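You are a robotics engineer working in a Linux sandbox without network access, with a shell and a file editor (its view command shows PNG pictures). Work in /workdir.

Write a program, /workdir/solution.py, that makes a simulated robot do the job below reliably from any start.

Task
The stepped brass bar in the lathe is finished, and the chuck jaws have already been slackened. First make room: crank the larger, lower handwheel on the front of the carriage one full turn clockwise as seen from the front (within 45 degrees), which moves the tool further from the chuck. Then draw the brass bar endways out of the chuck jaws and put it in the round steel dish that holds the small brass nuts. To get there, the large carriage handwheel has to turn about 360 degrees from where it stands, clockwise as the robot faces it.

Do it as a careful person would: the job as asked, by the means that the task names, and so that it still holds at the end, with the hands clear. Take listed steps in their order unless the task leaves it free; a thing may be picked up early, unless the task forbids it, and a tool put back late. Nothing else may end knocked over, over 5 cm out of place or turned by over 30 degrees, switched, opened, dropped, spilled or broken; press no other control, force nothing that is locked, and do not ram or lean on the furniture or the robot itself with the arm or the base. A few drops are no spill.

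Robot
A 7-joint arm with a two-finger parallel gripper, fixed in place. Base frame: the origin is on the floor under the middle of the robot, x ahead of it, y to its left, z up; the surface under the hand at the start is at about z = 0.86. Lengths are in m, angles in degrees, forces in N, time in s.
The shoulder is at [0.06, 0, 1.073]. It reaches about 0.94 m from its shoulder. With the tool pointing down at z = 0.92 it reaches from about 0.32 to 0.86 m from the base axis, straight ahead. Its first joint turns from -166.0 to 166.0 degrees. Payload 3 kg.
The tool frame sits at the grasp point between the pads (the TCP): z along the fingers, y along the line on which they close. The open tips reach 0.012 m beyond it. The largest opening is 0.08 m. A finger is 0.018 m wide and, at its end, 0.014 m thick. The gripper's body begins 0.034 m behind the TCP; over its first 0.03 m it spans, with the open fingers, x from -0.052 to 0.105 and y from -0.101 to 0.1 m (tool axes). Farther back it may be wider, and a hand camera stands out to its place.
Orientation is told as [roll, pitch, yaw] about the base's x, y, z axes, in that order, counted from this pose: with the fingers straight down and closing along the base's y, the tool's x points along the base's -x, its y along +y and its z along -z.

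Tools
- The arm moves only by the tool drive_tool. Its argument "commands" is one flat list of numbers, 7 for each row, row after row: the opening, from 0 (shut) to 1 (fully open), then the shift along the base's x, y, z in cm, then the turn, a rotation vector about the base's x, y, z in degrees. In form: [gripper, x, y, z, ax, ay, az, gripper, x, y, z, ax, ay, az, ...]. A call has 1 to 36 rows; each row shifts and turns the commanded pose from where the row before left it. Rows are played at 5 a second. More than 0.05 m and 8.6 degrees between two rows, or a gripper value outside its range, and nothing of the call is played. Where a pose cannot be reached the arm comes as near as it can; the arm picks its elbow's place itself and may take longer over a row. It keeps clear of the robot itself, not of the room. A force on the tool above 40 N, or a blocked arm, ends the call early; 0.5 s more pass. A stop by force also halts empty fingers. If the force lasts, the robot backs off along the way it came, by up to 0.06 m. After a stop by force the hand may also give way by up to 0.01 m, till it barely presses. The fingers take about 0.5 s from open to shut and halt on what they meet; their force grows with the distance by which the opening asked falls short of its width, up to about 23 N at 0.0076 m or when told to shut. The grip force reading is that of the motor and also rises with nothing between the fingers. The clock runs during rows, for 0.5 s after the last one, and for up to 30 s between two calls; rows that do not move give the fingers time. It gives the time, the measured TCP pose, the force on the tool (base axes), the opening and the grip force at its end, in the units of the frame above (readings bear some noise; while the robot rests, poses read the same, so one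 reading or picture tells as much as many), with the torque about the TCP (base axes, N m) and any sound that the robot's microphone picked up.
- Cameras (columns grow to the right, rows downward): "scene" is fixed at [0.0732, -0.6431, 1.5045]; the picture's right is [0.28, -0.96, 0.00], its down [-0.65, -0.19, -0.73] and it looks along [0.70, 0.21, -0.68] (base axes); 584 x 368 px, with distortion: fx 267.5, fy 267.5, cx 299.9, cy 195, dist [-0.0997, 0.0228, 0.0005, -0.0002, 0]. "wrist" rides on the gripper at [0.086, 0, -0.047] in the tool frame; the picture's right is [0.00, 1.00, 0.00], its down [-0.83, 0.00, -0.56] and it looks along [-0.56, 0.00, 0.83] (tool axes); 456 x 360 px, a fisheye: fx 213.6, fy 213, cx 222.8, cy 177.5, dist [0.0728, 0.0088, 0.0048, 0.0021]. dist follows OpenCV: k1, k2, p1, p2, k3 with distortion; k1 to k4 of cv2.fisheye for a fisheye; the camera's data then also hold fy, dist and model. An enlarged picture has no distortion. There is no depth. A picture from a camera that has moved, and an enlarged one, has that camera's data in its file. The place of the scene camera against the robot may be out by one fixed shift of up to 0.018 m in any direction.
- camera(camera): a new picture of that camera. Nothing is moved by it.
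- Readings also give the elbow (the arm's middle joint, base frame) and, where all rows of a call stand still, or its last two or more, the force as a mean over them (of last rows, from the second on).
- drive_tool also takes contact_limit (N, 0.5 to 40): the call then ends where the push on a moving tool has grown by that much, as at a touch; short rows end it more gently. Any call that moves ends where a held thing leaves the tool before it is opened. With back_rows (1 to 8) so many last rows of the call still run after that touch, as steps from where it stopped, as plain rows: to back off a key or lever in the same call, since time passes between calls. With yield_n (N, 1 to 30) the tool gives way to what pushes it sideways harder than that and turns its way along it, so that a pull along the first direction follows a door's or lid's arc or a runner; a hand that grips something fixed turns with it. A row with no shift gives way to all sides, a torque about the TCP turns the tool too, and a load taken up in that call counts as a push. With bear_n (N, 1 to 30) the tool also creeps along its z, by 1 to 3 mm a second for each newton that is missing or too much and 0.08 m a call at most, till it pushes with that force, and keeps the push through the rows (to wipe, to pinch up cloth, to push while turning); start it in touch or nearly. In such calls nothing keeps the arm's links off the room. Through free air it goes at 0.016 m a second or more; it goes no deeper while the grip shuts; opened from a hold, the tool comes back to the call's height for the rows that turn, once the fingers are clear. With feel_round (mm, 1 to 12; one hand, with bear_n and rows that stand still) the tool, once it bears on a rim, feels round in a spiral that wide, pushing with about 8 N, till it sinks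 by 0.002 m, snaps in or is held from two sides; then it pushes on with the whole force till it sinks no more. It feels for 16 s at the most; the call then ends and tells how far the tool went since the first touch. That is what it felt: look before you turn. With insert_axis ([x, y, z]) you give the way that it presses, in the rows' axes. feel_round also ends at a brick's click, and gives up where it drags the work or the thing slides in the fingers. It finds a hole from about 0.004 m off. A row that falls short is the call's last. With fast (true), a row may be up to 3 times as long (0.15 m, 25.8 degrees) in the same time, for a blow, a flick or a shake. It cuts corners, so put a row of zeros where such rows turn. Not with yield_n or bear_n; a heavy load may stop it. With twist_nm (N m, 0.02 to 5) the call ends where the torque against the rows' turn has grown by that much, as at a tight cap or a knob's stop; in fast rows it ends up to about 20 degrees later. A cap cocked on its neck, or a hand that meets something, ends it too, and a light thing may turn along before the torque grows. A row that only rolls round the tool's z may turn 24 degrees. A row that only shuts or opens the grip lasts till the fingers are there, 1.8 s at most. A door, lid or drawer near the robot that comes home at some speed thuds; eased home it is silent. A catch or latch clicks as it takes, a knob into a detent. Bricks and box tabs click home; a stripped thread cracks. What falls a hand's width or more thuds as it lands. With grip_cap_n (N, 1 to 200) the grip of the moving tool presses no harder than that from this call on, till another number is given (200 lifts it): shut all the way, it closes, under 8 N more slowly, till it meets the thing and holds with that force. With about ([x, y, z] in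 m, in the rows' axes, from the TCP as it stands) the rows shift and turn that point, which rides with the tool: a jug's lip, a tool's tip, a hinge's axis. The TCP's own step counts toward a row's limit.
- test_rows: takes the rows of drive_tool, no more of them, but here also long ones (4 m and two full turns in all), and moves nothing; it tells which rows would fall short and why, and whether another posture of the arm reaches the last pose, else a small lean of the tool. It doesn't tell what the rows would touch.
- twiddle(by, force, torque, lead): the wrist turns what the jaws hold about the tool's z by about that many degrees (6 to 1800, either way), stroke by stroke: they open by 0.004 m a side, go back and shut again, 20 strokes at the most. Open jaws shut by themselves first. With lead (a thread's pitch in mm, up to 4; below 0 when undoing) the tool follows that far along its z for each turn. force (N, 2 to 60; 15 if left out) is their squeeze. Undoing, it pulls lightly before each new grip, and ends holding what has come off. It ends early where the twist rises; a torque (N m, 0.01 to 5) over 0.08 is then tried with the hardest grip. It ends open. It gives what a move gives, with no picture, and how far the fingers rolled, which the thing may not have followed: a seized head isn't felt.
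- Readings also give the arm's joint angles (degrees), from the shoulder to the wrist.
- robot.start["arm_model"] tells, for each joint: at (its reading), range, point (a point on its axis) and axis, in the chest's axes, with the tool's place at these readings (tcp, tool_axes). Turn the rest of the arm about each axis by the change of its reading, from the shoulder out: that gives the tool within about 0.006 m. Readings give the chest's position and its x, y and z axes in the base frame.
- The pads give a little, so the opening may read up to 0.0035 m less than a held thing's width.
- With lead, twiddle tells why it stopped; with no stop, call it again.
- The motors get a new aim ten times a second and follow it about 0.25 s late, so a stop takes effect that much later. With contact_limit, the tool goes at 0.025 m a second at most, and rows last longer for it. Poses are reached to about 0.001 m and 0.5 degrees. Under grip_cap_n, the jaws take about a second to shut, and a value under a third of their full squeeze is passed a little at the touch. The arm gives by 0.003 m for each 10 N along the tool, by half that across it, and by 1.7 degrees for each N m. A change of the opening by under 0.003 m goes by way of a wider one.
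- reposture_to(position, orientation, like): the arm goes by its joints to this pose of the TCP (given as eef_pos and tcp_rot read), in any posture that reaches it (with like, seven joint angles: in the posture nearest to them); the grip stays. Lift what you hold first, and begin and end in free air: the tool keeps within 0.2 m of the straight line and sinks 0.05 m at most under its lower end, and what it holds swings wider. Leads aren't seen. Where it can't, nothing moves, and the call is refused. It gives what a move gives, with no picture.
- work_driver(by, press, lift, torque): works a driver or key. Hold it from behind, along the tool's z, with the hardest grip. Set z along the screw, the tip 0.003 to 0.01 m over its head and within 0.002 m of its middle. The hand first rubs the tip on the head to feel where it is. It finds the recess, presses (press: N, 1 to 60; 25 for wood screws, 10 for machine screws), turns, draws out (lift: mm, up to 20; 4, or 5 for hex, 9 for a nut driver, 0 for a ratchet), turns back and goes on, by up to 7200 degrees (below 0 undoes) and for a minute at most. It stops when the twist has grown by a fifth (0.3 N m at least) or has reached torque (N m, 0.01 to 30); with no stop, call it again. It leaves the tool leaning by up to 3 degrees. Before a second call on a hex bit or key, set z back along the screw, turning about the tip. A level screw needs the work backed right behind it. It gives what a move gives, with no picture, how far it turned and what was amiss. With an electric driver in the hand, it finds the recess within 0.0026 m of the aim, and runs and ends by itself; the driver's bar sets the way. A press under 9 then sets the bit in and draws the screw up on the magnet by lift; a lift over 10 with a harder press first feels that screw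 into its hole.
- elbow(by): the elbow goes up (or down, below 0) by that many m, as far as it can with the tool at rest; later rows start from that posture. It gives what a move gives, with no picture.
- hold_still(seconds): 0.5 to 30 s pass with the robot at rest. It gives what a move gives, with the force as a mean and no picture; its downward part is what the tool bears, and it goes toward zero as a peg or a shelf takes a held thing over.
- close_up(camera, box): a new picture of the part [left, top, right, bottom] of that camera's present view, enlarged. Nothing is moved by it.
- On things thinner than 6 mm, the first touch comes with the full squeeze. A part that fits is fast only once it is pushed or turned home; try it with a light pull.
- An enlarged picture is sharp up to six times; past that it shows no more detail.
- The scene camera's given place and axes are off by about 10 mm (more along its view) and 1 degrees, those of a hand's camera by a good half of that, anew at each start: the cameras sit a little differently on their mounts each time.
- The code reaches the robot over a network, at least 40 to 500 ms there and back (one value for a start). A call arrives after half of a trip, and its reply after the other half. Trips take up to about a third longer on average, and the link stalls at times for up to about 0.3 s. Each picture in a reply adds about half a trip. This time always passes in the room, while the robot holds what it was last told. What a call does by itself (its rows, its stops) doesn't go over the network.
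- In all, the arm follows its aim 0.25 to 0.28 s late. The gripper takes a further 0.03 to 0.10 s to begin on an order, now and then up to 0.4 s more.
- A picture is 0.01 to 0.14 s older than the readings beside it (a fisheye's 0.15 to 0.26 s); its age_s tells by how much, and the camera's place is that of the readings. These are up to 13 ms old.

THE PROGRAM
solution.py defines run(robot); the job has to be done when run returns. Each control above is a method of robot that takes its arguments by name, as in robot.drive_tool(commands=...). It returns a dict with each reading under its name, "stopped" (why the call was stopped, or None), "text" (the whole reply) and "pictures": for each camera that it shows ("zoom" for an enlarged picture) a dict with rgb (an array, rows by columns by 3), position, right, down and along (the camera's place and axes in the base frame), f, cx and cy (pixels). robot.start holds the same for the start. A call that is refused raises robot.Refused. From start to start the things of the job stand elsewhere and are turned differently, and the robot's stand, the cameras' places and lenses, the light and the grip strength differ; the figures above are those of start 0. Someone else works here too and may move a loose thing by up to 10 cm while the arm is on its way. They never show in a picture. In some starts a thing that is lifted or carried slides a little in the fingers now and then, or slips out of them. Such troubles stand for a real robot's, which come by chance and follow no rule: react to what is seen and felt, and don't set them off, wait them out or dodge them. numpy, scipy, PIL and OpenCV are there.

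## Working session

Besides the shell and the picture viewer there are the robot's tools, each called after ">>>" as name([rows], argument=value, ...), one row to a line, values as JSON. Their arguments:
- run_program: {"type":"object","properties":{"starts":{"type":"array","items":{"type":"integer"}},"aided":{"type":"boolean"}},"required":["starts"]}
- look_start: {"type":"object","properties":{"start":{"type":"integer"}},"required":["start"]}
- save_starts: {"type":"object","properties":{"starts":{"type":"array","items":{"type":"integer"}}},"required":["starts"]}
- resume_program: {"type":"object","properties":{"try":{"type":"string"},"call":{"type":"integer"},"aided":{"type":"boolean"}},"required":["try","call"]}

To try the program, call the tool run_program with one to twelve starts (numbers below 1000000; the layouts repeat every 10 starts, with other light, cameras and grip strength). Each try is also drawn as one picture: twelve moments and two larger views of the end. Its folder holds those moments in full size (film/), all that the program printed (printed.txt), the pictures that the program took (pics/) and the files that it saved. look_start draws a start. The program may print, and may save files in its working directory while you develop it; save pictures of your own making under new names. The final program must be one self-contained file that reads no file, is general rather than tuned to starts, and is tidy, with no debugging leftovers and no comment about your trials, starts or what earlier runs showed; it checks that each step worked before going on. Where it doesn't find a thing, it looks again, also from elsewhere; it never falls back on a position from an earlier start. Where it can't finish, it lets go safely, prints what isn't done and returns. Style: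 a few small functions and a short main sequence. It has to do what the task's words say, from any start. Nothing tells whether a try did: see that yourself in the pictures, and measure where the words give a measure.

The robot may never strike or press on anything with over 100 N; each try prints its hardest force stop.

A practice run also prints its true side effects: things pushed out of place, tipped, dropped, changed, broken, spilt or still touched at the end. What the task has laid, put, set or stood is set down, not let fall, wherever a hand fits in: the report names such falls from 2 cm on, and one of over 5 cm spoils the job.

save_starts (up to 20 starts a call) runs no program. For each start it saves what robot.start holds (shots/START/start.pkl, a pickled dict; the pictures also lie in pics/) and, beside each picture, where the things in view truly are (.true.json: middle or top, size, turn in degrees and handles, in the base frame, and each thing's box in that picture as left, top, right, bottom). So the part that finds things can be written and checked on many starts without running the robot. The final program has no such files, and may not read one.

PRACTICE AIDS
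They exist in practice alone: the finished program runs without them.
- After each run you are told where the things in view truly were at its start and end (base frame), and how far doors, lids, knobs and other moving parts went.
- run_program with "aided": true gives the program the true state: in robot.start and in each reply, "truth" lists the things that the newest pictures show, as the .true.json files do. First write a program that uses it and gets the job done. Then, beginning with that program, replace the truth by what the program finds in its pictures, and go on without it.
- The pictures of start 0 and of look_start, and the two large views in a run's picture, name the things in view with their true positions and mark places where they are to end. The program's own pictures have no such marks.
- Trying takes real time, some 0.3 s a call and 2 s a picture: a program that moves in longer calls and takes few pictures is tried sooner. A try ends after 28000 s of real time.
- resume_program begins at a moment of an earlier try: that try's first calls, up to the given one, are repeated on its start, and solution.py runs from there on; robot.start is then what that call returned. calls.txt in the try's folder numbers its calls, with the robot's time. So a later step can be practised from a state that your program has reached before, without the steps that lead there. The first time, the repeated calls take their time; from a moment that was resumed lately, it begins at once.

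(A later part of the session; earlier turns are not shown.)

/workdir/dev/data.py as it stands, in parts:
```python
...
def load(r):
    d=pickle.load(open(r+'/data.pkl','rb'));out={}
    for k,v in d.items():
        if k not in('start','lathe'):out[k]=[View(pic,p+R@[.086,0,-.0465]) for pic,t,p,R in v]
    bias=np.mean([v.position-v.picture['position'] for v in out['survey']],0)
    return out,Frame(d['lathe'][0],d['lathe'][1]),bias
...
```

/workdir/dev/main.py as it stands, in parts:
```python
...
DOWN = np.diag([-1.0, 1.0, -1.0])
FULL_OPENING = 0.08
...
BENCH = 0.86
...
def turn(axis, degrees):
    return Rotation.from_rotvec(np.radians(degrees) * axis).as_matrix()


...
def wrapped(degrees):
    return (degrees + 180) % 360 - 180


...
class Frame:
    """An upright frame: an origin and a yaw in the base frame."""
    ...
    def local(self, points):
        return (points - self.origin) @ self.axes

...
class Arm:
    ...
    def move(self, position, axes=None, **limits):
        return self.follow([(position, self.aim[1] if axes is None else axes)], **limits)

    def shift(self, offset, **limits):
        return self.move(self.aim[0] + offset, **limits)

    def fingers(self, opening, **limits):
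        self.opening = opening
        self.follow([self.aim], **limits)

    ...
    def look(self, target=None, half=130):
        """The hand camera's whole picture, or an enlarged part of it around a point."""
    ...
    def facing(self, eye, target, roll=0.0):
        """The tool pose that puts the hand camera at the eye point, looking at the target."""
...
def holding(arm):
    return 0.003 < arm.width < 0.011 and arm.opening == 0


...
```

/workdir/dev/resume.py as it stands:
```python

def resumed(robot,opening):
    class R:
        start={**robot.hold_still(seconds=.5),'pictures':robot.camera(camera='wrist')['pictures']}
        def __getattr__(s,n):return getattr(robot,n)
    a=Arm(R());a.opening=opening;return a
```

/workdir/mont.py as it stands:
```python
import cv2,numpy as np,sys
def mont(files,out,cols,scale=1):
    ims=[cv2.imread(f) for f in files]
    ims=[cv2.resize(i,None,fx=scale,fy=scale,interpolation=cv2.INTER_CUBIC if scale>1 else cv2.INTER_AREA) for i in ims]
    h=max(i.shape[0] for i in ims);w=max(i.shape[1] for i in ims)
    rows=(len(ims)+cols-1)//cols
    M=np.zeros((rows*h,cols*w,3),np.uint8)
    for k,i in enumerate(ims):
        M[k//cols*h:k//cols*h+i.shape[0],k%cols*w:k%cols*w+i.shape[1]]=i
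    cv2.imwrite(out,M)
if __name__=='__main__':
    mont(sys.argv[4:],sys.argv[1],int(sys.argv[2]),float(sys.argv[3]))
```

>>> run_program(starts=[30,31,32,36,38,44])

```text
start 30: the program ran to its end; ended at 175 s after 116 calls; force stops 0; side effects: none; picture: runs/019_start30/film.png
truly, at the start (base frame, m): large carriage handwheel middle [0.676, 0.196, 0.92], turned to 1890.0 degrees (shut 0.0, open 360.0); steel parts dish middle [0.32, 0.204, 0.881], turned -168.0 degrees; speed dial middle [0.375, 0.505, 0.987], turned to 40.0 degrees (shut -120.0, open 120.0); direction switch middle [0.429, 0.451, 0.985], turned to 45.0 degrees (shut -45.0, open 45.0); black rubber mat middle [0.506, 0.578, 1.127], turned -45.0 degrees; red isolator switch middle [0.174, 0.59, 0.93], turned to 90.0 degrees (shut 0.0, open 90.0); green start button middle [0.372, 0.51, 0.932], slid to -0.0 (shut 0.0, open 0.005); red stop button middle [0.427, 0.453, 0.932], slid to -0.0 (shut 0.0, open 0.005); belt door middle [0.405, 0.676, 1.015], turned to 0.0 degrees (shut 0.0, open 88.0)
truly, at the end (base frame, m): large carriage handwheel middle [0.69, 0.182, 0.92], turned to 2253.2 degrees (shut 0.0, open 360.0); stepped brass bar middle [0.357, 0.212, 0.878], turned -170.0 degrees; steel parts dish middle [0.32, 0.204, 0.881], turned -168.0 degrees; spare union nut middle [0.337, 0.223, 0.878], turned -99.0 degrees; spare union nut middle [0.343, 0.193, 0.878], turned -122.0 degrees; spare union nut middle [0.306, 0.226, 0.878], turned -76.0 degrees; spare union nut middle [0.317, 0.178, 0.878], turned -145.0 degrees; spare union nut middle [0.294, 0.198, 0.878], turned -168.0 degrees; direction switch middle [0.429, 0.451, 0.985], turned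 to 45.0 degrees (shut -45.0, open 45.0); red stop button middle [0.427, 0.453, 0.932], slid to -0.0 (shut 0.0, open 0.005); speed dial middle [0.375, 0.505, 0.987], turned to 40.0 degrees (shut -120.0, open 120.0); chuck jaw middle [0.61, 0.433, 1.045], slid to 0.0008 (shut -0.001, open 0.009); cross slide handwheel middle [0.676, 0.147, 0.998], turned to 0.2 degrees (shut 0.0, open 360.0); lathe chuck middle [0.599, 0.475, 1.052], turned to -0.0 degrees (shut 0.0, open 360.0); chuck jaw middle [0.629, 0.453, 1.075], slid to 0.0008 (shut -0.001, open 0.009); swarf-covered tool holder middle [0.719, 0.285, 1.073], turned -45.0 degrees
truly, parts that move: large carriage handwheel turns from 0 (shut) to 360 (open) degrees: 1890 at the start, 1890 to 2253.2 on the way, 2253.2 at the end; speed dial turns from -120 (shut) to 120 (open) degrees: 40 at the start, 40 to 40 on the way, 40 at the end; direction switch turns from -45 (shut) to 45 (open) degrees: 45 at the start, 45 to 45 on the way, 45 at the end; red isolator switch turns from 0 (shut) to 90 (open) degrees: 90 at the start, 90 to 90 on the way, 90 at the end; green start button slides from 0 (shut) to 5 (open) mm: -0 at the start, -0 to -0 on the way, -0 at the end; red stop button slides from 0 (shut) to 5 (open) mm: -0 at the start, -0 to -0 on the way, -0 at the end; belt door turns from 0 (shut) to 88 (open) degrees: 0 at the start, 0 to 0 on the way, 0 at the end; tool post lever turns from 0 (shut) to 90 (open) degrees: 0 at the start, 0 to 0 on the way, 0 at the end
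wheel 0.14452858 [ 0.0018 -0.0004  0.0004] 0
2,3,8,4,3,3,2,4,6,8,4,3,wheel 0.14777826 [ 0.0003 -0.0098 -0.0003] 2
bar [-0.0001  0.0004  0.    ] 0.18949042
grip 0.0073 [ 0. -1. -0.] grip 0.0077 [ 0.  3. -0.] dish 0.20450734 0.15194082 799 [0.32  0.204 0.   ]
over 0.14653896 [-0.0004 -0.0019  0.    ]
at [ 0.0005 -0.0016  0.0008]

start 31: the program ran to its end; ended at 169 s after 116 calls; force stops 0; side effects: none; picture: runs/019_start31/film.png
truly, at the start (base frame, m): large carriage handwheel middle [0.64, 0.231, 0.92], turned to 1890.0 degrees (shut 0.0, open 360.0); stepped brass bar middle [0.592, 0.483, 1.051], turned 45.0 degrees; steel parts dish middle [0.163, 0.33, 0.881], turned 40.0 degrees; direction switch middle [0.394, 0.486, 0.985], turned to 45.0 degrees (shut -45.0, open 45.0); black rubber mat middle [0.47, 0.613, 1.127], turned -45.0 degrees; speed dial middle [0.34, 0.541, 0.987], turned to 40.0 degrees (shut -120.0, open 120.0); chuck jaw middle [0.574, 0.469, 1.045], slid to 0.0008 (shut -0.001, open 0.009); lathe chuck middle [0.564, 0.511, 1.052], turned to -0.0 degrees (shut 0.0, open 360.0); chuck jaw middle [0.594, 0.488, 1.075], slid to 0.0008 (shut -0.001, open 0.009); red stop button middle [0.392, 0.488, 0.932], slid to -0.0 (shut 0.0, open 0.005); green start button middle [0.336, 0.546, 0.932], slid to -0.0 (shut 0.0, open 0.005); swarf-covered tool holder middle [0.67, 0.335, 1.073], turned -45.0 degrees; tool post lever middle [0.673, 0.278, 1.101], turned to 0.0 degrees (shut 0.0, open 90.0); belt door middle [0.37, 0.711, 1.015], turned to 0.0 degrees (shut 0.0, open 88.0); spare union nut middle [0.183, 0.347, 0.878], turned 40.0 degrees; spare union nut middle [0.186, 0.317, 0.878], turned 132.0 degrees
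truly, at the end (base frame, m): large carriage handwheel middle [0.654, 0.217, 0.92], turned to 2252.8 degrees (shut 0.0, open 360.0); stepped brass bar middle [0.171, 0.371, 0.878], turned 78.0 degrees; steel parts dish middle [0.163, 0.33, 0.881], turned 40.0 degrees; spare union nut middle [0.183, 0.347, 0.878], turned 40.0 degrees; spare union nut middle [0.153, 0.354, 0.878], turned 63.0 degrees; spare union nut middle [0.186, 0.317, 0.878], turned 132.0 degrees; spare union nut middle [0.137, 0.328, 0.878], turned 86.0 degrees; spare union nut middle [0.157, 0.305, 0.878], turned 109.0 degrees; speed dial middle [0.34, 0.541, 0.987], turned to 40.0 degrees (shut -120.0, open 120.0); direction switch middle [0.394, 0.486, 0.985], turned to 45.0 degrees (shut -45.0, open 45.0); green start button middle [0.336, 0.546, 0.932], slid to -0.0 (shut 0.0, open 0.005); red stop button middle [0.392, 0.488, 0.932], slid to -0.0 (shut 0.0, open 0.005); red isolator switch middle [0.139, 0.625, 0.93], turned to 90.0 degrees (shut 0.0, open 90.0); black rubber mat middle [0.47, 0.613, 1.127], turned -45.0 degrees; belt door middle [0.37, 0.711, 1.015], turned to 0.0 degrees (shut 0.0, open 88.0); chuck jaw middle [0.574, 0.469, 1.045], slid to 0.0008 (shut -0.001, open 0.009)
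truly, parts that move: large carriage handwheel turns from 0 (shut) to 360 (open) degrees: 1890 at the start, 1890 to 2252.8 on the way, 2252.8 at the end; direction switch turns from -45 (shut) to 45 (open) degrees: 45 at the start, 45 to 45 on the way, 45 at the end; speed dial turns from -120 (shut) to 120 (open) degrees: 40 at the start, 40 to 40 on the way, 40 at the end; chuck jaw slides from -1 (shut) to 9 (open) mm: 0.8 at the start, 0.8 to 0.8 on the way, 0.8 at the end; lathe chuck turns from 0 (shut) to 360 (open) degrees: -0 at the start, -0 to -0 on the way, 0 at the end; red stop button slides from 0 (shut) to 5 (open) mm: -0 at the start, -0 to -0 on the way, -0 at the end; green start button slides from 0 (shut) to 5 (open) mm: -0 at the start, -0 to -0 on the way, -0 at the end; tool post lever turns from 0 (shut) to 90 (open) degrees: 0 at the start, 0 to 0 on the way, 0 at the end
wheel 0.14792217 [ 0.0015  0.0019 -0.0003] 0
3,2,3,5,3,5,4,4,4,3,5,3,wheel 0.15126333 [-0.     -0.0101  0.    ] 2
bar [-0.0008 -0.0004  0.    ] 0.21101005
grip 0.0068 [-0.  7.  1.] grip 0.007 [-1.  6. -1.] dish 0.21809019 0.15415335 759 [ 0.163  0.331 -0.   ]
over 0.15113646 [-0.0011 -0.0006  0.    ]
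at [-0.0006  0.0008 -0.0008]

start 32: the program ran to its end; ended at 174 s after 120 calls; force stops 0; side effects: none; picture: runs/019_start32/film.png
truly, at the start (base frame, m): large carriage handwheel middle [0.64, 0.231, 0.92], turned to 1890.0 degrees (shut 0.0, open 360.0); stepped brass bar middle [0.592, 0.483, 1.051], turned 45.0 degrees; steel parts dish middle [0.296, 0.218, 0.881], turned -35.0 degrees; tool post lever middle [0.673, 0.278, 1.101], turned to 0.0 degrees (shut 0.0, open 90.0); cross slide handwheel middle [0.626, 0.197, 0.998], turned to 0.0 degrees (shut 0.0, open 360.0); top slide middle [0.703, 0.282, 1.038], slid to -0.0 (shut -0.008, open 0.03); small top slide handwheel middle [0.782, 0.203, 1.033], turned to 0.0 degrees (shut 0.0, open 360.0); swarf-covered tool holder middle [0.67, 0.335, 1.073], turned -45.0 degrees
truly, at the end (base frame, m): large carriage handwheel middle [0.654, 0.217, 0.92], turned to 2251.8 degrees (shut 0.0, open 360.0); stepped brass bar middle [0.311, 0.254, 0.878], turned -108.0 degrees; steel parts dish middle [0.296, 0.218, 0.881], turned -35.0 degrees; spare union nut middle [0.316, 0.233, 0.878], turned -12.0 degrees; spare union nut middle [0.287, 0.242, 0.878], turned 11.0 degrees; spare union nut middle [0.317, 0.203, 0.878], turned -35.0 degrees; spare union nut middle [0.27, 0.217, 0.878], turned 34.0 degrees; spare union nut middle [0.288, 0.193, 0.878], turned 57.0 degrees; direction switch middle [0.394, 0.486, 0.985], turned to 45.0 degrees (shut -45.0, open 45.0); red stop button middle [0.392, 0.488, 0.932], slid to -0.0 (shut 0.0, open 0.005); green start button middle [0.336, 0.546, 0.932], slid to -0.0 (shut 0.0, open 0.005); cross slide handwheel middle [0.64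, 0.183, 0.998], turned to 0.2 degrees (shut 0.0, open 360.0); chuck jaw middle [0.574, 0.469, 1.045], slid to 0.0008 (shut -0.001, open 0.009); lathe chuck middle [0.564, 0.511, 1.052], turned to 0.1 degrees (shut 0.0, open 360.0); chuck jaw middle [0.594, 0.488, 1.075], slid to 0.0008 (shut -0.001, open 0.009); swarf-covered tool holder middle [0.684, 0.321, 1.073], turned -45.0 degrees
truly, parts that move: large carriage handwheel turns from 0 (shut) to 360 (open) degrees: 1890 at the start, 1889.9 to 2251.8 on the way, 2251.8 at the end; tool post lever turns from 0 (shut) to 90 (open) degrees: 0 at the start, 0 to 0 on the way, 0 at the end; cross slide handwheel turns from 0 (shut) to 360 (open) degrees: 0 at the start, 0 to 0.2 on the way, 0.2 at the end; top slide slides from -8 (shut) to 30 (open) mm: -0 at the start, -0 to -0 on the way, -0 at the end; small top slide handwheel turns from 0 (shut) to 360 (open) degrees: 0 at the start, 0 to 0 on the way, 0 at the end; direction switch turns from -45 (shut) to 45 (open) degrees: 45 at the start, 45 to 45 on the way, 45 at the end; chuck jaw slides from -1 (shut) to 9 (open) mm: 0.8 at the start, 0.8 to 0.8 on the way, 0.8 at the end; lathe chuck turns from 0 (shut) to 360 (open) degrees: -0 at the start, -0 to 0.1 on the way, 0.1 at the end
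wheel 0.14737709 [0.0023 0.0001 0.    ] 0
5,2,4,5,5,4,4,4,4,3,5,3,wheel 0.1519392 [-0.0004 -0.0105  0.    ] 2
bar [-0.0008 -0.      0.    ] 0.19572963
grip 0.0069 [-0.  4. -0.] grip 0.0071 [-0.  1. -1.] STOP stopped in row 2: the force on the tool changed by as much a
grip 0.0079 [-0. -0. -1.] dish 0.20762984 0.13661334 648 [0.295 0.218 0.   ]
over 0.14887258 [-0.0005  0.0005  0.    ]
at [-0.0006 -0.     -0.0013]

start 36: the program ran to its end; ended at 171 s after 124 calls; force stops 0; side effects: none; picture: runs/019_start36/film.png
truly, at the start (base frame, m): large carriage handwheel middle [0.666, -0.289, 0.92], turned to 1890.0 degrees (shut 0.0, open 360.0); stepped brass bar middle [0.81, -0.077, 1.051], turned 0.0 degrees; steel parts dish middle [0.385, 0.002, 0.881], turned -20.0 degrees; speed dial middle [0.673, 0.142, 0.987], turned to 40.0 degrees (shut -120.0, open 120.0); direction switch middle [0.672, 0.065, 0.985], turned to 45.0 degrees (shut -45.0, open 45.0); spare union nut middle [0.401, 0.023, 0.878], turned 3.0 degrees; red isolator switch middle [0.59, 0.344, 0.93], turned to 90.0 degrees (shut 0.0, open 90.0); spare union nut middle [0.37, 0.023, 0.878], turned 26.0 degrees; spare union nut middle [0.409, -0.007, 0.878], turned -20.0 degrees; spare union nut middle [0.36, -0.005, 0.878], turned 49.0 degrees; green start button middle [0.674, 0.148, 0.932], slid to -0.0 (shut 0.0, open 0.005); spare union nut middle [0.384, -0.024, 0.878], turned 72.0 degrees; red stop button middle [0.673, 0.068, 0.932], slid to -0.0 (shut 0.0, open 0.005); black rubber mat middle [0.816, 0.101, 1.127], turned -90.0 degrees
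truly, at the end (base frame, m): large carriage handwheel middle [0.666, -0.309, 0.92], turned to 2250.9 degrees (shut 0.0, open 360.0); stepped brass bar middle [0.425, 0.015, 0.878], turned -166.0 degrees; steel parts dish middle [0.385, 0.002, 0.881], turned -20.0 degrees; spare union nut middle [0.409, -0.007, 0.878], turned -20.0 degrees; spare union nut middle [0.401, 0.023, 0.878], turned 3.0 degrees; spare union nut middle [0.384, -0.024, 0.878], turned 72.0 degrees; spare union nut middle [0.37, 0.023, 0.878], turned 26.0 degrees; spare union nut middle [0.36, -0.005, 0.878], turned 49.0 degrees; direction switch middle [0.672, 0.065, 0.985], turned to 45.0 degrees (shut -45.0, open 45.0); red stop button middle [0.673, 0.068, 0.932], slid to -0.0 (shut 0.0, open 0.005); speed dial middle [0.673, 0.142, 0.987], turned to 40.0 degrees (shut -120.0, open 120.0); green start button middle [0.674, 0.148, 0.932], slid to -0.0 (shut 0.0, open 0.005); chuck jaw middle [0.788, -0.075, 1.046], slid to 0.0008 (shut -0.001, open 0.009); lathe chuck middle [0.809, -0.038, 1.052], turned to -0.4 degrees (shut 0.0, open 360.0); cross slide handwheel middle [0.632, -0.324, 0.998], turned to 0.2 degrees (shut 0.0, open 360.0); red isolator switch middle [0.59, 0.344, 0.93], turned to 90.0 degrees (shut 0.0, open 90.0)
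truly, parts that move: large carriage handwheel turns from 0 (shut) to 360 (open) degrees: 1890 at the start, 1890 to 2250.9 on the way, 2250.9 at the end; speed dial turns from -120 (shut) to 120 (open) degrees: 40 at the start, 40 to 40 on the way, 40 at the end; direction switch turns from -45 (shut) to 45 (open) degrees: 45 at the start, 45 to 45 on the way, 45 at the end; red isolator switch turns from 0 (shut) to 90 (open) degrees: 90 at the start, 90 to 90 on the way, 90 at the end; green start button slides from 0 (shut) to 5 (open) mm: -0 at the start, -0 to -0 on the way, -0 at the end; red stop button slides from 0 (shut) to 5 (open) mm: -0 at the start, -0 to -0 on the way, -0 at the end; tool post lever turns from 0 (shut) to 90 (open) degrees: 0 at the start, 0 to 0 on the way, 0 at the end; cross slide handwheel turns from 0 (shut) to 360 (open) degrees: 0 at the start, 0 to 0.2 on the way, 0.2 at the end
wheel 0.14275351 [ 0.0023 -0.0015  0.0004] 0
2,4,2,7,3,4,5,4,4,6,3,3,wheel 0.14556089 [ 0.0001 -0.0101  0.    ] 0
bar [-0.0004  0.0007  0.    ] 0.16499895
grip 0.0073 [0. 0. 0.] grip 0.0076 [-0. -4. -1.] STOP stopped in row 2: the force on the tool changed by as much a
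grip 0.0074 [1. 3. 2.] STOP stopped in row 2: the force on the tool changed by as much a
grip 0.0072 [-0. -2.  0.] dish 0.19417337 0.12116393 798 [0.386 0.003 0.   ]
over 0.15825847 [-0.0019  0.0007  0.    ]
at [0.     0.0041 0.0014]

start 38: the program ran to its end; ended at 199 s after 116 calls; force stops 0; side effects: none; picture: runs/019_start38/film.png
truly, at the start (base frame, m): large carriage handwheel middle [0.428, 0.514, 0.92], turned to 1890.0 degrees (shut 0.0, open 360.0); stepped brass bar middle [0.379, 0.766, 1.051], turned 45.0 degrees; steel parts dish middle [0.15, 0.481, 0.881], turned 69.0 degrees
truly, at the end (base frame, m): large carriage handwheel middle [0.442, 0.5, 0.92], turned to 2249.2 degrees (shut 0.0, open 360.0); stepped brass bar middle [0.137, 0.521, 0.878], turned 107.0 degrees; steel parts dish middle [0.15, 0.481, 0.881], turned 69.0 degrees; spare union nut middle [0.159, 0.505, 0.878], turned 69.0 degrees; spare union nut middle [0.176, 0.48, 0.878], turned 161.0 degrees; spare union nut middle [0.129, 0.497, 0.878], turned 92.0 degrees; spare union nut middle [0.157, 0.456, 0.878], turned 138.0 degrees; spare union nut middle [0.128, 0.466, 0.878], turned 115.0 degrees; cross slide handwheel middle [0.428, 0.466, 0.998], turned to 0.2 degrees (shut 0.0, open 360.0); direction switch middle [0.182, 0.769, 0.985], turned to 45.0 degrees (shut -45.0, open 45.0); red stop button middle [0.18, 0.771, 0.932], slid to -0.0 (shut 0.0, open 0.005); swarf-covered tool holder middle [0.471, 0.604, 1.073], turned -45.0 degrees; chuck jaw middle [0.362, 0.751, 1.045], slid to 0.001 (shut -0.001, open 0.009); tool post lever middle [0.475, 0.547, 1.101], turned to 0.0 degrees (shut 0.0, open 90.0); speed dial middle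 [0.127, 0.824, 0.987], turned to 40.0 degrees (shut -120.0, open 120.0); top slide middle [0.505, 0.551, 1.038], slid to -0.0 (shut -0.008, open 0.03)
truly, parts that move: large carriage handwheel turns from 0 (shut) to 360 (open) degrees: 1890 at the start, 1888.2 to 2249.2 on the way, 2249.2 at the end; cross slide handwheel turns from 0 (shut) to 360 (open) degrees: 0 at the start, 0 to 0.2 on the way, 0.2 at the end; tool post lever turns from 0 (shut) to 90 (open) degrees: 0 at the start, 0 to 0 on the way, 0 at the end; top slide slides from -8 (shut) to 30 (open) mm: -0 at the start, -0 to -0 on the way, -0 at the end; feed lever turns from 0 (shut) to 50 (open) degrees: 0 at the start, 0 to 0.1 on the way, 0.1 at the end; cross slide slides from -20 (shut) to 12 (open) mm: 0 at the start, 0 to 0 on the way, 0 at the end; small top slide handwheel turns from 0 (shut) to 360 (open) degrees: 0 at the start, 0 to 0 on the way, 0 at the end; lathe carriage slides from -24 (shut) to 130 (open) mm: 105 at the start, 104.9 to 125 on the way, 125 at the end
STOP reach
STOP reach
wheel 0.15120448 [0.0026 0.0003 0.0004] 0
3,4,3,7,2,5,4,3,5,4,3,3,wheel 0.14979035 [-0.0003 -0.0104  0.    ] 0
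bar [-0.0001 -0.      0.    ] 0.20840539
grip 0.0074 [-0.  1. -1.] grip 0.0071 [ 1.  0. -0.] dish 0.22718053 0.1676134 731 [0.15  0.481 0.   ]
over 0.14591679 [-0.0013 -0.0003  0.    ]
at [ 0.0002  0.0006 -0.0003]

start 44: the program ran to its end; ended at 176 s after 119 calls; force stops 0; side effects: none; picture: runs/019_start44/film.png
truly, at the start (base frame, m): large carriage handwheel middle [0.569, 0.302, 0.92], turned to 1890.0 degrees (shut 0.0, open 360.0); stepped brass bar middle [0.521, 0.553, 1.051], turned 45.0 degrees; steel parts dish middle [0.243, 0.255, 0.881], turned -143.0 degrees; tool post lever middle [0.603, 0.349, 1.101], turned to 0.0 degrees (shut 0.0, open 90.0); cross slide handwheel middle [0.555, 0.268, 0.998], turned to 0.0 degrees (shut 0.0, open 360.0); top slide middle [0.633, 0.352, 1.038], slid to -0.0 (shut -0.008, open 0.03); swarf-covered tool holder middle [0.599, 0.406, 1.073], turned -45.0 degrees; small top slide handwheel middle [0.711, 0.273, 1.033], turned to 0.0 degrees (shut 0.0, open 360.0); cross slide middle [0.648, 0.357, 1.004], slid to 0.0 (shut -0.02, open 0.012); feed lever middle [0.633, 0.243, 0.93], turned to 0.0 degrees (shut 0.0, open 50.0); tailstock quill middle [0.761, 0.314, 1.052], slid to 0.0 (shut 0.0, open 0.036); lathe carriage middle [0.675, 0.37, 0.967], slid to 0.105 (shut -0.024, open 0.13); tailstock clamp lever middle [0.808, 0.193, 1.043], turned to 0.0 degrees (shut 0.0, open 60.0); chuck jaw middle [0.504, 0.539, 1.045], slid to 0.0008 (shut -0.001, open 0.009); chuck jaw middle [0.523, 0.559, 1.075], slid to 0.0008 (shut -0.001, open 0.009); spare union nut middle [0.269, 0.256, 0.878], turned -97.0 degrees
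truly, at the end (base frame, m): large carriage handwheel middle [0.584, 0.288, 0.92], turned to 2256.5 degrees (shut 0.0, open 360.0); stepped brass bar middle [0.27, 0.278, 0.878], turned -143.0 degrees; steel parts dish middle [0.243, 0.255, 0.881], turned -143.0 degrees; spare union nut middle [0.25, 0.28, 0.878], turned -74.0 degrees; spare union nut middle [0.269, 0.256, 0.878], turned -97.0 degrees; spare union nut middle [0.221, 0.27, 0.878], turned -51.0 degrees; spare union nut middle [0.251, 0.231, 0.878], turned -120.0 degrees; spare union nut middle [0.222, 0.24, 0.878], turned -143.0 degrees; direction switch middle [0.323, 0.557, 0.985], turned to 45.0 degrees (shut -45.0, open 45.0); red stop button middle [0.321, 0.559, 0.932], slid to -0.0 (shut 0.0, open 0.005); cross slide handwheel middle [0.57, 0.253, 0.998], turned to 0.2 degrees (shut 0.0, open 360.0); speed dial middle [0.269, 0.611, 0.987], turned to 40.0 degrees (shut -120.0, open 120.0); chuck jaw middle [0.504, 0.539, 1.045], slid to 0.0008 (shut -0.001, open 0.009); swarf-covered tool holder middle [0.613, 0.391, 1.073], turned -45.0 degrees; green start button middle [0.266, 0.616, 0.932], slid to -0.0 (shut 0.0, open 0.005); tool post lever middle [0.617, 0.334, 1.101], turned to 0.0 degrees (shut 0.0, open 90.0)
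truly, parts that move: large carriage handwheel turns from 0 (shut) to 360 (open) degrees: 1890 at the start, 1890 to 2256.5 on the way, 2256.5 at the end; tool post lever turns from 0 (shut) to 90 (open) degrees: 0 at the start, 0 to 0 on the way, 0 at the end; cross slide handwheel turns from 0 (shut) to 360 (open) degrees: 0 at the start, 0 to 0.2 on the way, 0.2 at the end; top slide slides from -8 (shut) to 30 (open) mm: -0 at the start, -0 to -0 on the way, -0 at the end; small top slide handwheel turns from 0 (shut) to 360 (open) degrees: 0 at the start, 0 to 0 on the way, 0 at the end; cross slide slides from -20 (shut) to 12 (open) mm: 0 at the start, 0 to 0 on the way, 0 at the end; feed lever turns from 0 (shut) to 50 (open) degrees: 0 at the start, 0 to 0.1 on the way, 0.1 at the end; tailstock quill slides from 0 (shut) to 36 (open) mm: 0 at the start, 0 to 0 on the way, 0 at the end
wheel 0.15529689 [0.0027 0.0001 0.    ] 2
3,4,3,4,5,4,4,4,6,10,6,4,wheel 0.148832 [ 0.0004 -0.0105 -0.0004] 6
bar [-0.0004 -0.0004  0.    ] 0.22085133
grip 0.0073 [-1.  2. -0.] grip 0.0077 [ 0.  3. -1.] dish 0.22466056 0.1627953 814 [0.243 0.255 0.   ]
over 0.18299074 [ 0.0005 -0.0011  0.    ]
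at [-0.0012 -0.0012  0.0013]
```

```bash
cd /workdir && sed -n '/^10[0-9]\|^11[0-9]\|^12[0-9]\|^13[0-9]/p' runs/019_start36/calls.txt | cut -c1-420; ls runs/019_start36 runs/019_start36/film
```

```text
100 138.8 s drive_tool
101 140.3 s drive_tool
102 141.7 s drive_tool
103 142.5 s drive_tool
104 143.5 s drive_tool
105 145.6 s drive_tool
106 146.6 s drive_tool
107 148.6 s drive_tool
108 151.6 s drive_tool
109 152.7 s hold_still
110 152.7 s camera
111 155.1 s drive_tool
112 156.2 s hold_still
113 156.3 s close_up
114 156.5 s test_rows
115 159.1 s drive_tool
116 160.2 s hold_still
117 160.3 s close_up
118 162.9 s drive_tool
119 163.9 s drive_tool
120 165.5 s drive_tool
121 166.7 s drive_tool
122 169.3 s drive_tool
123 170.4 s hold_still
124 170.4 s close_up
runs/019_start36:
calls.txt
film
film.png
pics
printed.txt
solution.py

runs/019_start36/film:
00_0s.png
01_12s.png
02_30s.png
03_41s.png
04_58s.png
05_69s.png
06_86s.png
07_98s.png
08_117s.png
09_131s.png
10_155s.png
11_171s.png
```

```bash
cd /workdir && sed -n '78,108p' runs/019_start36/calls.txt | tr '\n' ';'; echo; grep -n "" runs/019_start32/calls.txt | sed -n '78,108p' | cut -d: -f2 | tr '\n' ';'
```

```text
78 110.6 s hold_still;79 110.7 s close_up;80 114.2 s drive_tool;81 116.5 s reposture_to;82 117.8 s drive_tool;83 119.2 s drive_tool;84 120.3 s hold_still;85 120.4 s close_up;86 121.8 s drive_tool;87 122.9 s hold_still;88 123.0 s close_up;89 124.5 s drive_tool;90 125.5 s drive_tool;91 128.1 s drive_tool;92 129.1 s drive_tool;93 130.9 s drive_tool;94 131.9 s drive_tool;95 133.5 s drive_tool;96 134.5 s drive_tool;97 136.1 s drive_tool;98 137.1 s drive_tool;99 137.8 s drive_tool;100 138.8 s drive_tool;101 140.3 s drive_tool;102 141.7 s drive_tool;103 142.5 s drive_tool;104 143.5 s drive_tool;105 145.6 s drive_tool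;106 146.6 s drive_tool;107 148.6 s drive_tool;108 151.6 s drive_tool;
78 117.4 s hold_still;79 117.5 s close_up;80 121.0 s drive_tool;81 123.3 s reposture_to;82 124.7 s drive_tool;83 126.1 s drive_tool;84 127.2 s hold_still;85 127.3 s close_up;86 128.9 s drive_tool;87 129.9 s hold_still;88 130.1 s close_up;89 131.7 s drive_tool;90 133.4 s drive_tool;91 136.0 s drive_tool;92 137.1 s drive_tool;93 138.9 s drive_tool;94 139.9 s drive_tool;95 141.6 s drive_tool;96 142.6 s drive_tool;97 144.2 s drive_tool;98 145.2 s drive_tool;99 146.0 s drive_tool;100 147.0 s drive_tool;101 149.1 s drive_tool;102 150.1 s drive_tool;103 152.3 s drive_tool;104 155.3 s drive_tool;105 156.4 s hold_still;106 156.5 s camera;107 159.1 s drive_tool;108 160.2 s hold_still;
```

```bash
cd /workdir && cat > dev/e13.py <<'EOF'
def run(robot):
    a=resumed(robot,0)
    L=Frame([.686,-.289,0],0)
    print(L.local(a.position),a.width)
    a.look(a.position,80)
    for i in range(12):
        a.opening=0
        a.aim=(a.aim[0]-.003*Y,a.aim[1])
        r=robot.drive_tool(commands=[0,0,-.3,0,0,0,0]+[0]*14)
        print(i,np.round(1000*L.local(np.array(r['eef_pos'])),1),r['force'],r['ft_torque'],r['gripper_width'],r['stopped'])
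        if i in(3,6):a.look(a.position,80)
EOF
cat dev/main.py dev/resume.py dev/e13.py > solution.py
```

```text
(no output)
```

>>> resume_program(try="019_start36", call=96)

```text
start 36: the program ran to its end; ended at 153 s after 20 calls; force stops 0; side effects: brass blank is still touched; picture: runs/020_start36/film.png
truly, at the start (base frame, m): large carriage handwheel middle [0.666, -0.289, 0.92], turned to 1890.0 degrees (shut 0.0, open 360.0); stepped brass bar middle [0.81, -0.077, 1.051], turned 0.0 degrees; steel parts dish middle [0.385, 0.002, 0.881], turned -20.0 degrees; speed dial middle [0.673, 0.142, 0.987], turned to 40.0 degrees (shut -120.0, open 120.0); direction switch middle [0.672, 0.065, 0.985], turned to 45.0 degrees (shut -45.0, open 45.0); spare union nut middle [0.401, 0.023, 0.878], turned 3.0 degrees; red isolator switch middle [0.59, 0.344, 0.93], turned to 90.0 degrees (shut 0.0, open 90.0); spare union nut middle [0.37, 0.023, 0.878], turned 26.0 degrees; spare union nut middle [0.409, -0.007, 0.878], turned -20.0 degrees; spare union nut middle [0.36, -0.005, 0.878], turned 49.0 degrees; green start button middle [0.674, 0.148, 0.932], slid to -0.0 (shut 0.0, open 0.005); spare union nut middle [0.384, -0.024, 0.878], turned 72.0 degrees; red stop button middle [0.673, 0.068, 0.932], slid to -0.0 (shut 0.0, open 0.005); black rubber mat middle [0.816, 0.101, 1.127], turned -90.0 degrees
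truly, at the end (base frame, m): large carriage handwheel middle [0.666, -0.309, 0.92], turned to 2251.5 degrees (shut 0.0, open 360.0); stepped brass bar middle [0.81, -0.14, 1.049], turned 157.0 degrees; steel parts dish middle [0.385, 0.002, 0.881], turned -20.0 degrees; lathe chuck middle [0.809, -0.038, 1.052], turned to -0.0 degrees (shut 0.0, open 360.0); swarf-covered tool holder middle [0.76, -0.257, 1.073], turned -90.0 degrees; tool post lever middle [0.723, -0.3, 1.101], turned to 0.0 degrees (shut 0.0, open 90.0); top slide middle [0.747, -0.318, 1.038], slid to -0.0 (shut -0.008, open 0.03); cross slide middle [0.76, -0.326, 1.004], slid to 0.0 (shut -0.02, open 0.012); lathe carriage middle [0.789, -0.336, 0.967], slid to 0.1251 (shut -0.024, open 0.13); black rubber mat middle [0.816, 0.101, 1.127], turned -90.0 degrees; direction switch middle [0.672, 0.065, 0.985], turned to 45.0 degrees (shut -45.0, open 45.0); cross slide handwheel middle [0.632, -0.324, 0.998], turned to 0.2 degrees (shut 0.0, open 360.0); tailstock quill middle [0.81, -0.416, 1.052], slid to 0.0 (shut 0.0, open 0.036); red stop button middle [0.673, 0.068, 0.932], slid to -0.0 (shut 0.0, open 0.005); small top slide handwheel middle [0.746, -0.429, 1.033], turned to 0.0 degrees (shut 0.0, open 360.0); feed lever middle [0.669, -0.396, 0.93], turned to 0.1 degrees (shut 0.0, open 50.0)
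truly, parts that move: large carriage handwheel turns from 0 (shut) to 360 (open) degrees: 1890 at the start, 1890 to 2251.5 on the way, 2251.5 at the end; speed dial turns from -120 (shut) to 120 (open) degrees: 40 at the start, 40 to 40 on the way, 40 at the end; direction switch turns from -45 (shut) to 45 (open) degrees: 45 at the start, 45 to 45 on the way, 45 at the end; red isolator switch turns from 0 (shut) to 90 (open) degrees: 90 at the start, 90 to 90 on the way, 90 at the end; green start button slides from 0 (shut) to 5 (open) mm: -0 at the start, -0 to -0 on the way, -0 at the end; red stop button slides from 0 (shut) to 5 (open) mm: -0 at the start, -0 to -0 on the way, -0 at the end; tool post lever turns from 0 (shut) to 90 (open) degrees: 0 at the start, 0 to 0 on the way, 0 at the end; cross slide handwheel turns from 0 (shut) to 360 (open) degrees: 0 at the start, 0 to 0.2 on the way, 0.2 at the end
[0.1223 0.1861 1.0556] 0.0079
0 [ 121.8  183.1 1055.4] [0.3, 0.1, -0.3] [-0.01, -0.01, -0.02] 0.0077 None
1 [ 121.9  179.9 1055.5] [0.4, -0.1, 0.9] [-0.03, 0.02, -0.03] 0.0071 None
2 [ 122.4  176.4 1055.6] [-0.5, -0.3, -0.6] [-0.01, 0.01, 0.01] 0.0071 None
3 [ 122.3  173.7 1055.3] [0.2, -0.1, 0.9] [0.01, -0.01, -0.04] 0.0071 None
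4 [ 123.1  169.7 1055.4] [-0.7, -0.3, 0.2] [-0.03, 0.01, 0.0] 0.0071 None
5 [ 122.9  167.4 1055.7] [0.1, 0.6, -1.0] [-0.03, 0.0, -0.02] 0.0071 None
6 [ 122.7  164.5 1055.6] [0.2, -0.9, -0.3] [-0.02, 0.04, -0.01] 0.0071 None
7 [ 122.4  161.5 1055.3] [-0.3, 0.5, -0.1] [-0.01, 0.04, 0.01] 0.0071 None
8 [ 122.8  159.2 1055.4] [0.3, 0.1, 0.6] [0.01, 0.0, 0.01] 0.0071 None
9 [ 122.7  155.5 1055.6] [-0.6, 0.2, -0.3] [0.0, 0.01, -0.01] 0.0071 None
10 [ 122.6  152.4 1055.4] [-0.4, 0.1, -0.3] [-0.01, -0.02, 0.0] 0.0071 None
11 [ 122.6  149.6 1055.5] [0.9, 0.7, 0.2] [0.0, -0.01, 0.02] 0.0071 None
```

```bash
cd /workdir && ls runs/020_start36/pics runs/019_start36/pics | tr '\n' ' '; python3 mont.py /tmp/a.png 3 0.8 $(ls runs/020_start36/pics/*zoom.png | tail -1) $(ls runs/019_start36/pics/*zoom.png | tail -3) $(ls runs/019_start31/pics/*zoom.png | tail -1)  $(ls runs/019_start44/pics/*zoom.png | tail -1)
```

```text
runs/019_start36/pics: 000_scene.json 000_scene.png 000_wrist.json 000_wrist.png 004_zoom.json 004_zoom.png 008_zoom.json 008_zoom.png 012_zoom.json 012_zoom.png 015_zoom.json 015_zoom.png 022_zoom.json 022_zoom.png 025_zoom.json 025_zoom.png 094_zoom.json 094_zoom.png 098_zoom.json 098_zoom.png 105_zoom.json 105_zoom.png 109_zoom.json 109_zoom.png 134_wrist.json 134_wrist.png 138_zoom.json 138_zoom.png 142_zoom.json 142_zoom.png 150_zoom.json 150_zoom.png  runs/020_start36/pics: 121_wrist.json 121_wrist.png 123_zoom.json 123_zoom.png 130_zoom.json 130_zoom.png 136_zoom.json 136_zoom.png 
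```

View /tmp/a.png

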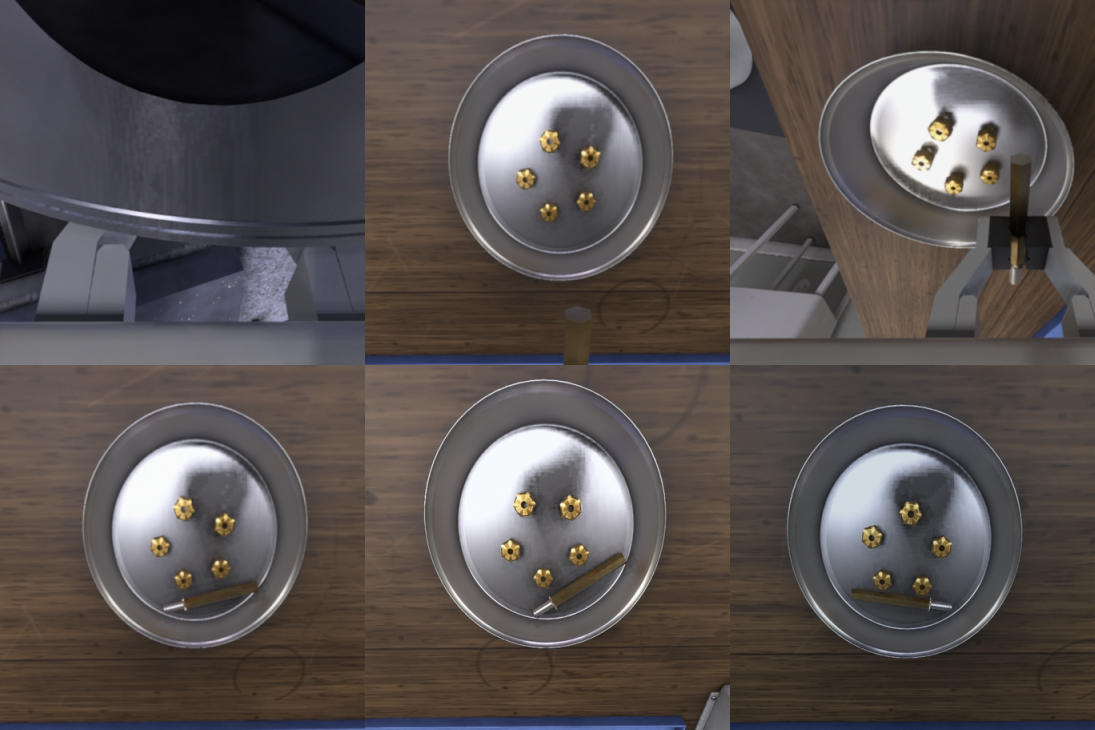

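```bash
cd /workdir; python3 - <<'EOF'
import json,glob
f=glob.glob('shots/1/pics/*wrist.true.json')[0]
d=json.load(open(f));print(type(d));
for t in (d if isinstance(d,list) else d.get('things',d)):
    if 'bar' in str(t):print(t)
EOF
grep -n truth dev/e9.py | head -5; for s in 30 31 44 38; do grep -n "camera" runs/019_start$s/calls.txt | tail -1; done
```

```text
<class 'dict'>
{'name': 'stepped brass bar', 'centre': [0.591, 0.483, 1.051], 'size': [0.008, 0.009, 0.08], 'yaw': 45.0, 'tilt': 90, 'foot_top_z': [1.046, 1.055], 'box': [451, 165, 472, 182]}
7:    a=Arm(robot); T={t['name']:t for t in robot.start['truth']}; w=T['large carriage handwheel']
10:        data.setdefault(k,[]).append((v.picture,a.reply.get('truth'),a.position,a.axes)); pickle.dump(data,open('data.pkl','wb'))
11:    def truth(n):
12:        return {t['name']:t for t in robot.camera(camera='wrist')['truth']}.get(n)
35:        n={t['name']:t.get('now') for t in a.reply['truth']}.get('large carriage handwheel',0)
102:102 157.8 s camera
102:102 151.1 s camera
105:105 156.2 s camera
102:102 178.3 s camera
```

```bash
cd /workdir && cat > dev/e14.py <<'EOF'
import pickle
LAY={0:(.689,.21,45),1:(.654,.245,45),3:(.636,-.289,0),4:(.583,.316,45),6:(.686,-.289,0),8:(.442,.528,45),9:(.387,-.654,-45)}
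LAY.update({7:LAY[0],2:LAY[1],5:LAY[4]})
def run(robot):
    a=resumed(robot,0)
    def T():return {t['name']:t for t in robot.camera(camera='wrist')['truth']}
    best=min(LAY.values(),key=lambda l:np.linalg.norm(Frame([l[0],l[1],0],l[2])([-.15,.15,1.12])-a.position))
    L=Frame([best[0],best[1],0],best[2]);print(best,L.local(a.position))
    data=[]
    for drop,yaw in(([-.15,.15,1.12],None),([-.06,.2,1.08],-80),([-.2,.05,1.1],30)):
        a.move(L(drop),None if yaw is None else L.axes@turn(Z,yaw)@DOWN)
        a.fingers(FULL_OPENING)
        print(robot.hold_still(seconds=1)['text'][-200:])
        b=None
        for y in(.1,.35):
            a.move(*a.facing(L([-.26,y,1.2]),L([-.19,y,BENCH])))
            v=a.look(L([-.19,y,BENCH]));t=T().get('stepped brass bar');b=t or b
            data.append(['far',v.picture,v.position,best,t])
        if not b:print('lost');break
        c=np.array(b['centre']);print(L.local(c),b)
        a.move(*a.facing(c+L.axes@[-.06,0,.2],c));v=a.look(c,90);data.append(['near',v.picture,v.position,best,b])
        for d in data[-3:]:d[4]=b
        pickle.dump(data,open('data.pkl','wb'))
        if c[2]>.88:break
        yaw=wrapped(2*(b['yaw']+90-L.yaw))/2
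        R=L.axes@turn(Z,yaw)@DOWN
        if L.local(c)[0]>-.14:R=L.axes@turn(Y,-25*abs(np.sin(np.radians(yaw))))@turn(Z,yaw)@DOWN
        a.fingers(.03)
        a.move(c-.08*R[:,2],R);a.move(c-.006*R[:,2],contact_limit=3);print(L.local(a.position),a.force)
        a.shift(.001*Z);a.fingers(0);print('w',a.width)
        a.shift(-.1*R[:,2]);print('w',a.width)
        if not holding(a):break
EOF
cat dev/main.py dev/resume.py dev/e14.py > solution.py
```

```text
(no output)
```

>>> resume_program(try="019_start30", call=99, aided=true)

```text
start 30: the program ran to its end; ended at 175 s after 22 calls; force stops 0; side effects: brass blank was dropped, not set down; stepped brass bar was let fall 24 cm into its place; picture: runs/021_start30/film.png
truly, at the start (base frame, m): large carriage handwheel middle [0.676, 0.196, 0.92], turned to 1890.0 degrees (shut 0.0, open 360.0); steel parts dish middle [0.32, 0.204, 0.881], turned -168.0 degrees; speed dial middle [0.375, 0.505, 0.987], turned to 40.0 degrees (shut -120.0, open 120.0); direction switch middle [0.429, 0.451, 0.985], turned to 45.0 degrees (shut -45.0, open 45.0); black rubber mat middle [0.506, 0.578, 1.127], turned -45.0 degrees; red isolator switch middle [0.174, 0.59, 0.93], turned to 90.0 degrees (shut 0.0, open 90.0); green start button middle [0.372, 0.51, 0.932], slid to -0.0 (shut 0.0, open 0.005); red stop button middle [0.427, 0.453, 0.932], slid to -0.0 (shut 0.0, open 0.005); belt door middle [0.405, 0.676, 1.015], turned to 0.0 degrees (shut 0.0, open 88.0)
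truly, at the end (base frame, m): large carriage handwheel middle [0.69, 0.182, 0.92], turned to 2254.7 degrees (shut 0.0, open 360.0); stepped brass bar middle [0.374, 0.217, 0.864], turned 42.0 degrees; steel parts dish middle [0.32, 0.204, 0.881], turned -168.0 degrees; spare union nut middle [0.337, 0.223, 0.878], turned -99.0 degrees; spare union nut middle [0.343, 0.193, 0.878], turned -122.0 degrees; spare union nut middle [0.306, 0.226, 0.878], turned -76.0 degrees; spare union nut middle [0.317, 0.178, 0.878], turned -145.0 degrees; spare union nut middle [0.294, 0.198, 0.878], turned -168.0 degrees; direction switch middle [0.429, 0.451, 0.985], turned to 45.0 degrees (shut -45.0, open 45.0); red stop button middle [0.427, 0.453, 0.932], slid to -0.0 (shut 0.0, open 0.005); speed dial middle [0.375, 0.505, 0.987], turned to 40.0 degrees (shut -120.0, open 120.0); green start button middle [0.372, 0.51, 0.932], slid to -0.0 (shut 0.0, open 0.005); cross slide handwheel middle [0.676, 0.147, 0.998], turned to 0.2 degrees (shut 0.0, open 360.0); chuck jaw middle [0.61, 0.433, 1.045], slid to 0.0008 (shut -0.001, open 0.009); lathe chuck middle [0.599, 0.475, 1.052], turned to 0.0 degrees (shut 0.0, open 360.0); swarf-covered tool holder middle [0.719, 0.285, 1.073], turned -45.0 degrees
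truly, parts that move: large carriage handwheel turns from 0 (shut) to 360 (open) degrees: 1890 at the start, 1889.8 to 2254.7 on the way, 2254.7 at the end; speed dial turns from -120 (shut) to 120 (open) degrees: 40 at the start, 40 to 40 on the way, 40 at the end; direction switch turns from -45 (shut) to 45 (open) degrees: 45 at the start, 45 to 45 on the way, 45 at the end; red isolator switch turns from 0 (shut) to 90 (open) degrees: 90 at the start, 90 to 90 on the way, 90 at the end; green start button slides from 0 (shut) to 5 (open) mm: -0 at the start, -0 to -0 on the way, -0 at the end; red stop button slides from 0 (shut) to 5 (open) mm: -0 at the start, -0 to -0 on the way, -0 at the end; belt door turns from 0 (shut) to 88 (open) degrees: 0 at the start, 0 to 0 on the way, 0 at the end; tool post lever turns from 0 (shut) to 90 (open) degrees: 0 at the start, 0 to 0 on the way, 0 at the end
(0.689, 0.21, 45) [-0.15216938  0.14919953  1.1181    ]
sp_force: 0.0
joint angles: [20.2, -21.8, 1.6, 137.4, 19.6, 55.1, 55.3]
elbow: [0.022, -0.0122, 1.398]
chest position: [0.0, 0.0, 1.073]
chest axes: [[1.0, 0.0, 0.0], [0.0, 1.0, 0.0], [0.0, 0.0, 1.0]]
[-0.21778889  0.22768838  0.864     ] {'name': 'stepped brass bar', 'centre': [0.374, 0.217, 0.864], 'size': [0.008, 0.009, 0.08], 'yaw': 42.0, 'tilt': 90, 'foot_top_z': [0.858, 0.87]}
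STOP stopped in row 2: the force on the tool changed by as much a
[-0.21665752  0.22811265  0.9145    ] [ 0.8 -0.1 -0.1]
w 0.0001
w 0.0001
```

```bash
cd /workdir && python3 mont.py /tmp/a.png 3 0.7 $(ls runs/021_start30/pics/*zoom.png | tail -3)
```

```text
(no output)
```

View /tmp/a.png

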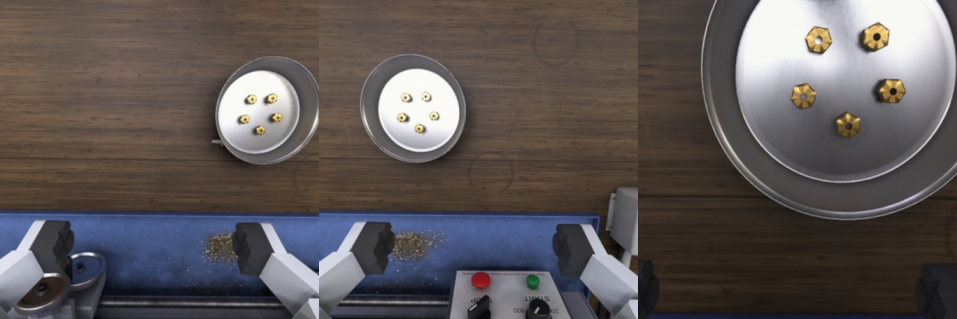

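```bash
cd /workdir && sed -i 's/for drop,yaw in((\[-.15,.15,1.12\],None),(\[-.06,.2,1.08\],-80),(\[-.2,.05,1.1\],30)):/for drop,yaw in(([-.17,.08,.9],80),([-.22,.02,.9],10),([-.15,.12,.9],-40),([-.065,.17,.93],0)):/; s/        a.move(L(drop),None if yaw is None else L.axes@turn(Z,yaw)@DOWN)/        a.move(L(drop)+.15*Z,L.axes@turn(Z,yaw)@DOWN);a.move(L(drop),contact_limit=4)/; s/        print(robot.hold_still(seconds=1).*/        a.shift(.15*Z)/' dev/e14.py && cat dev/main.py dev/resume.py dev/e14.py > solution.py
```

```text
(no output)
```

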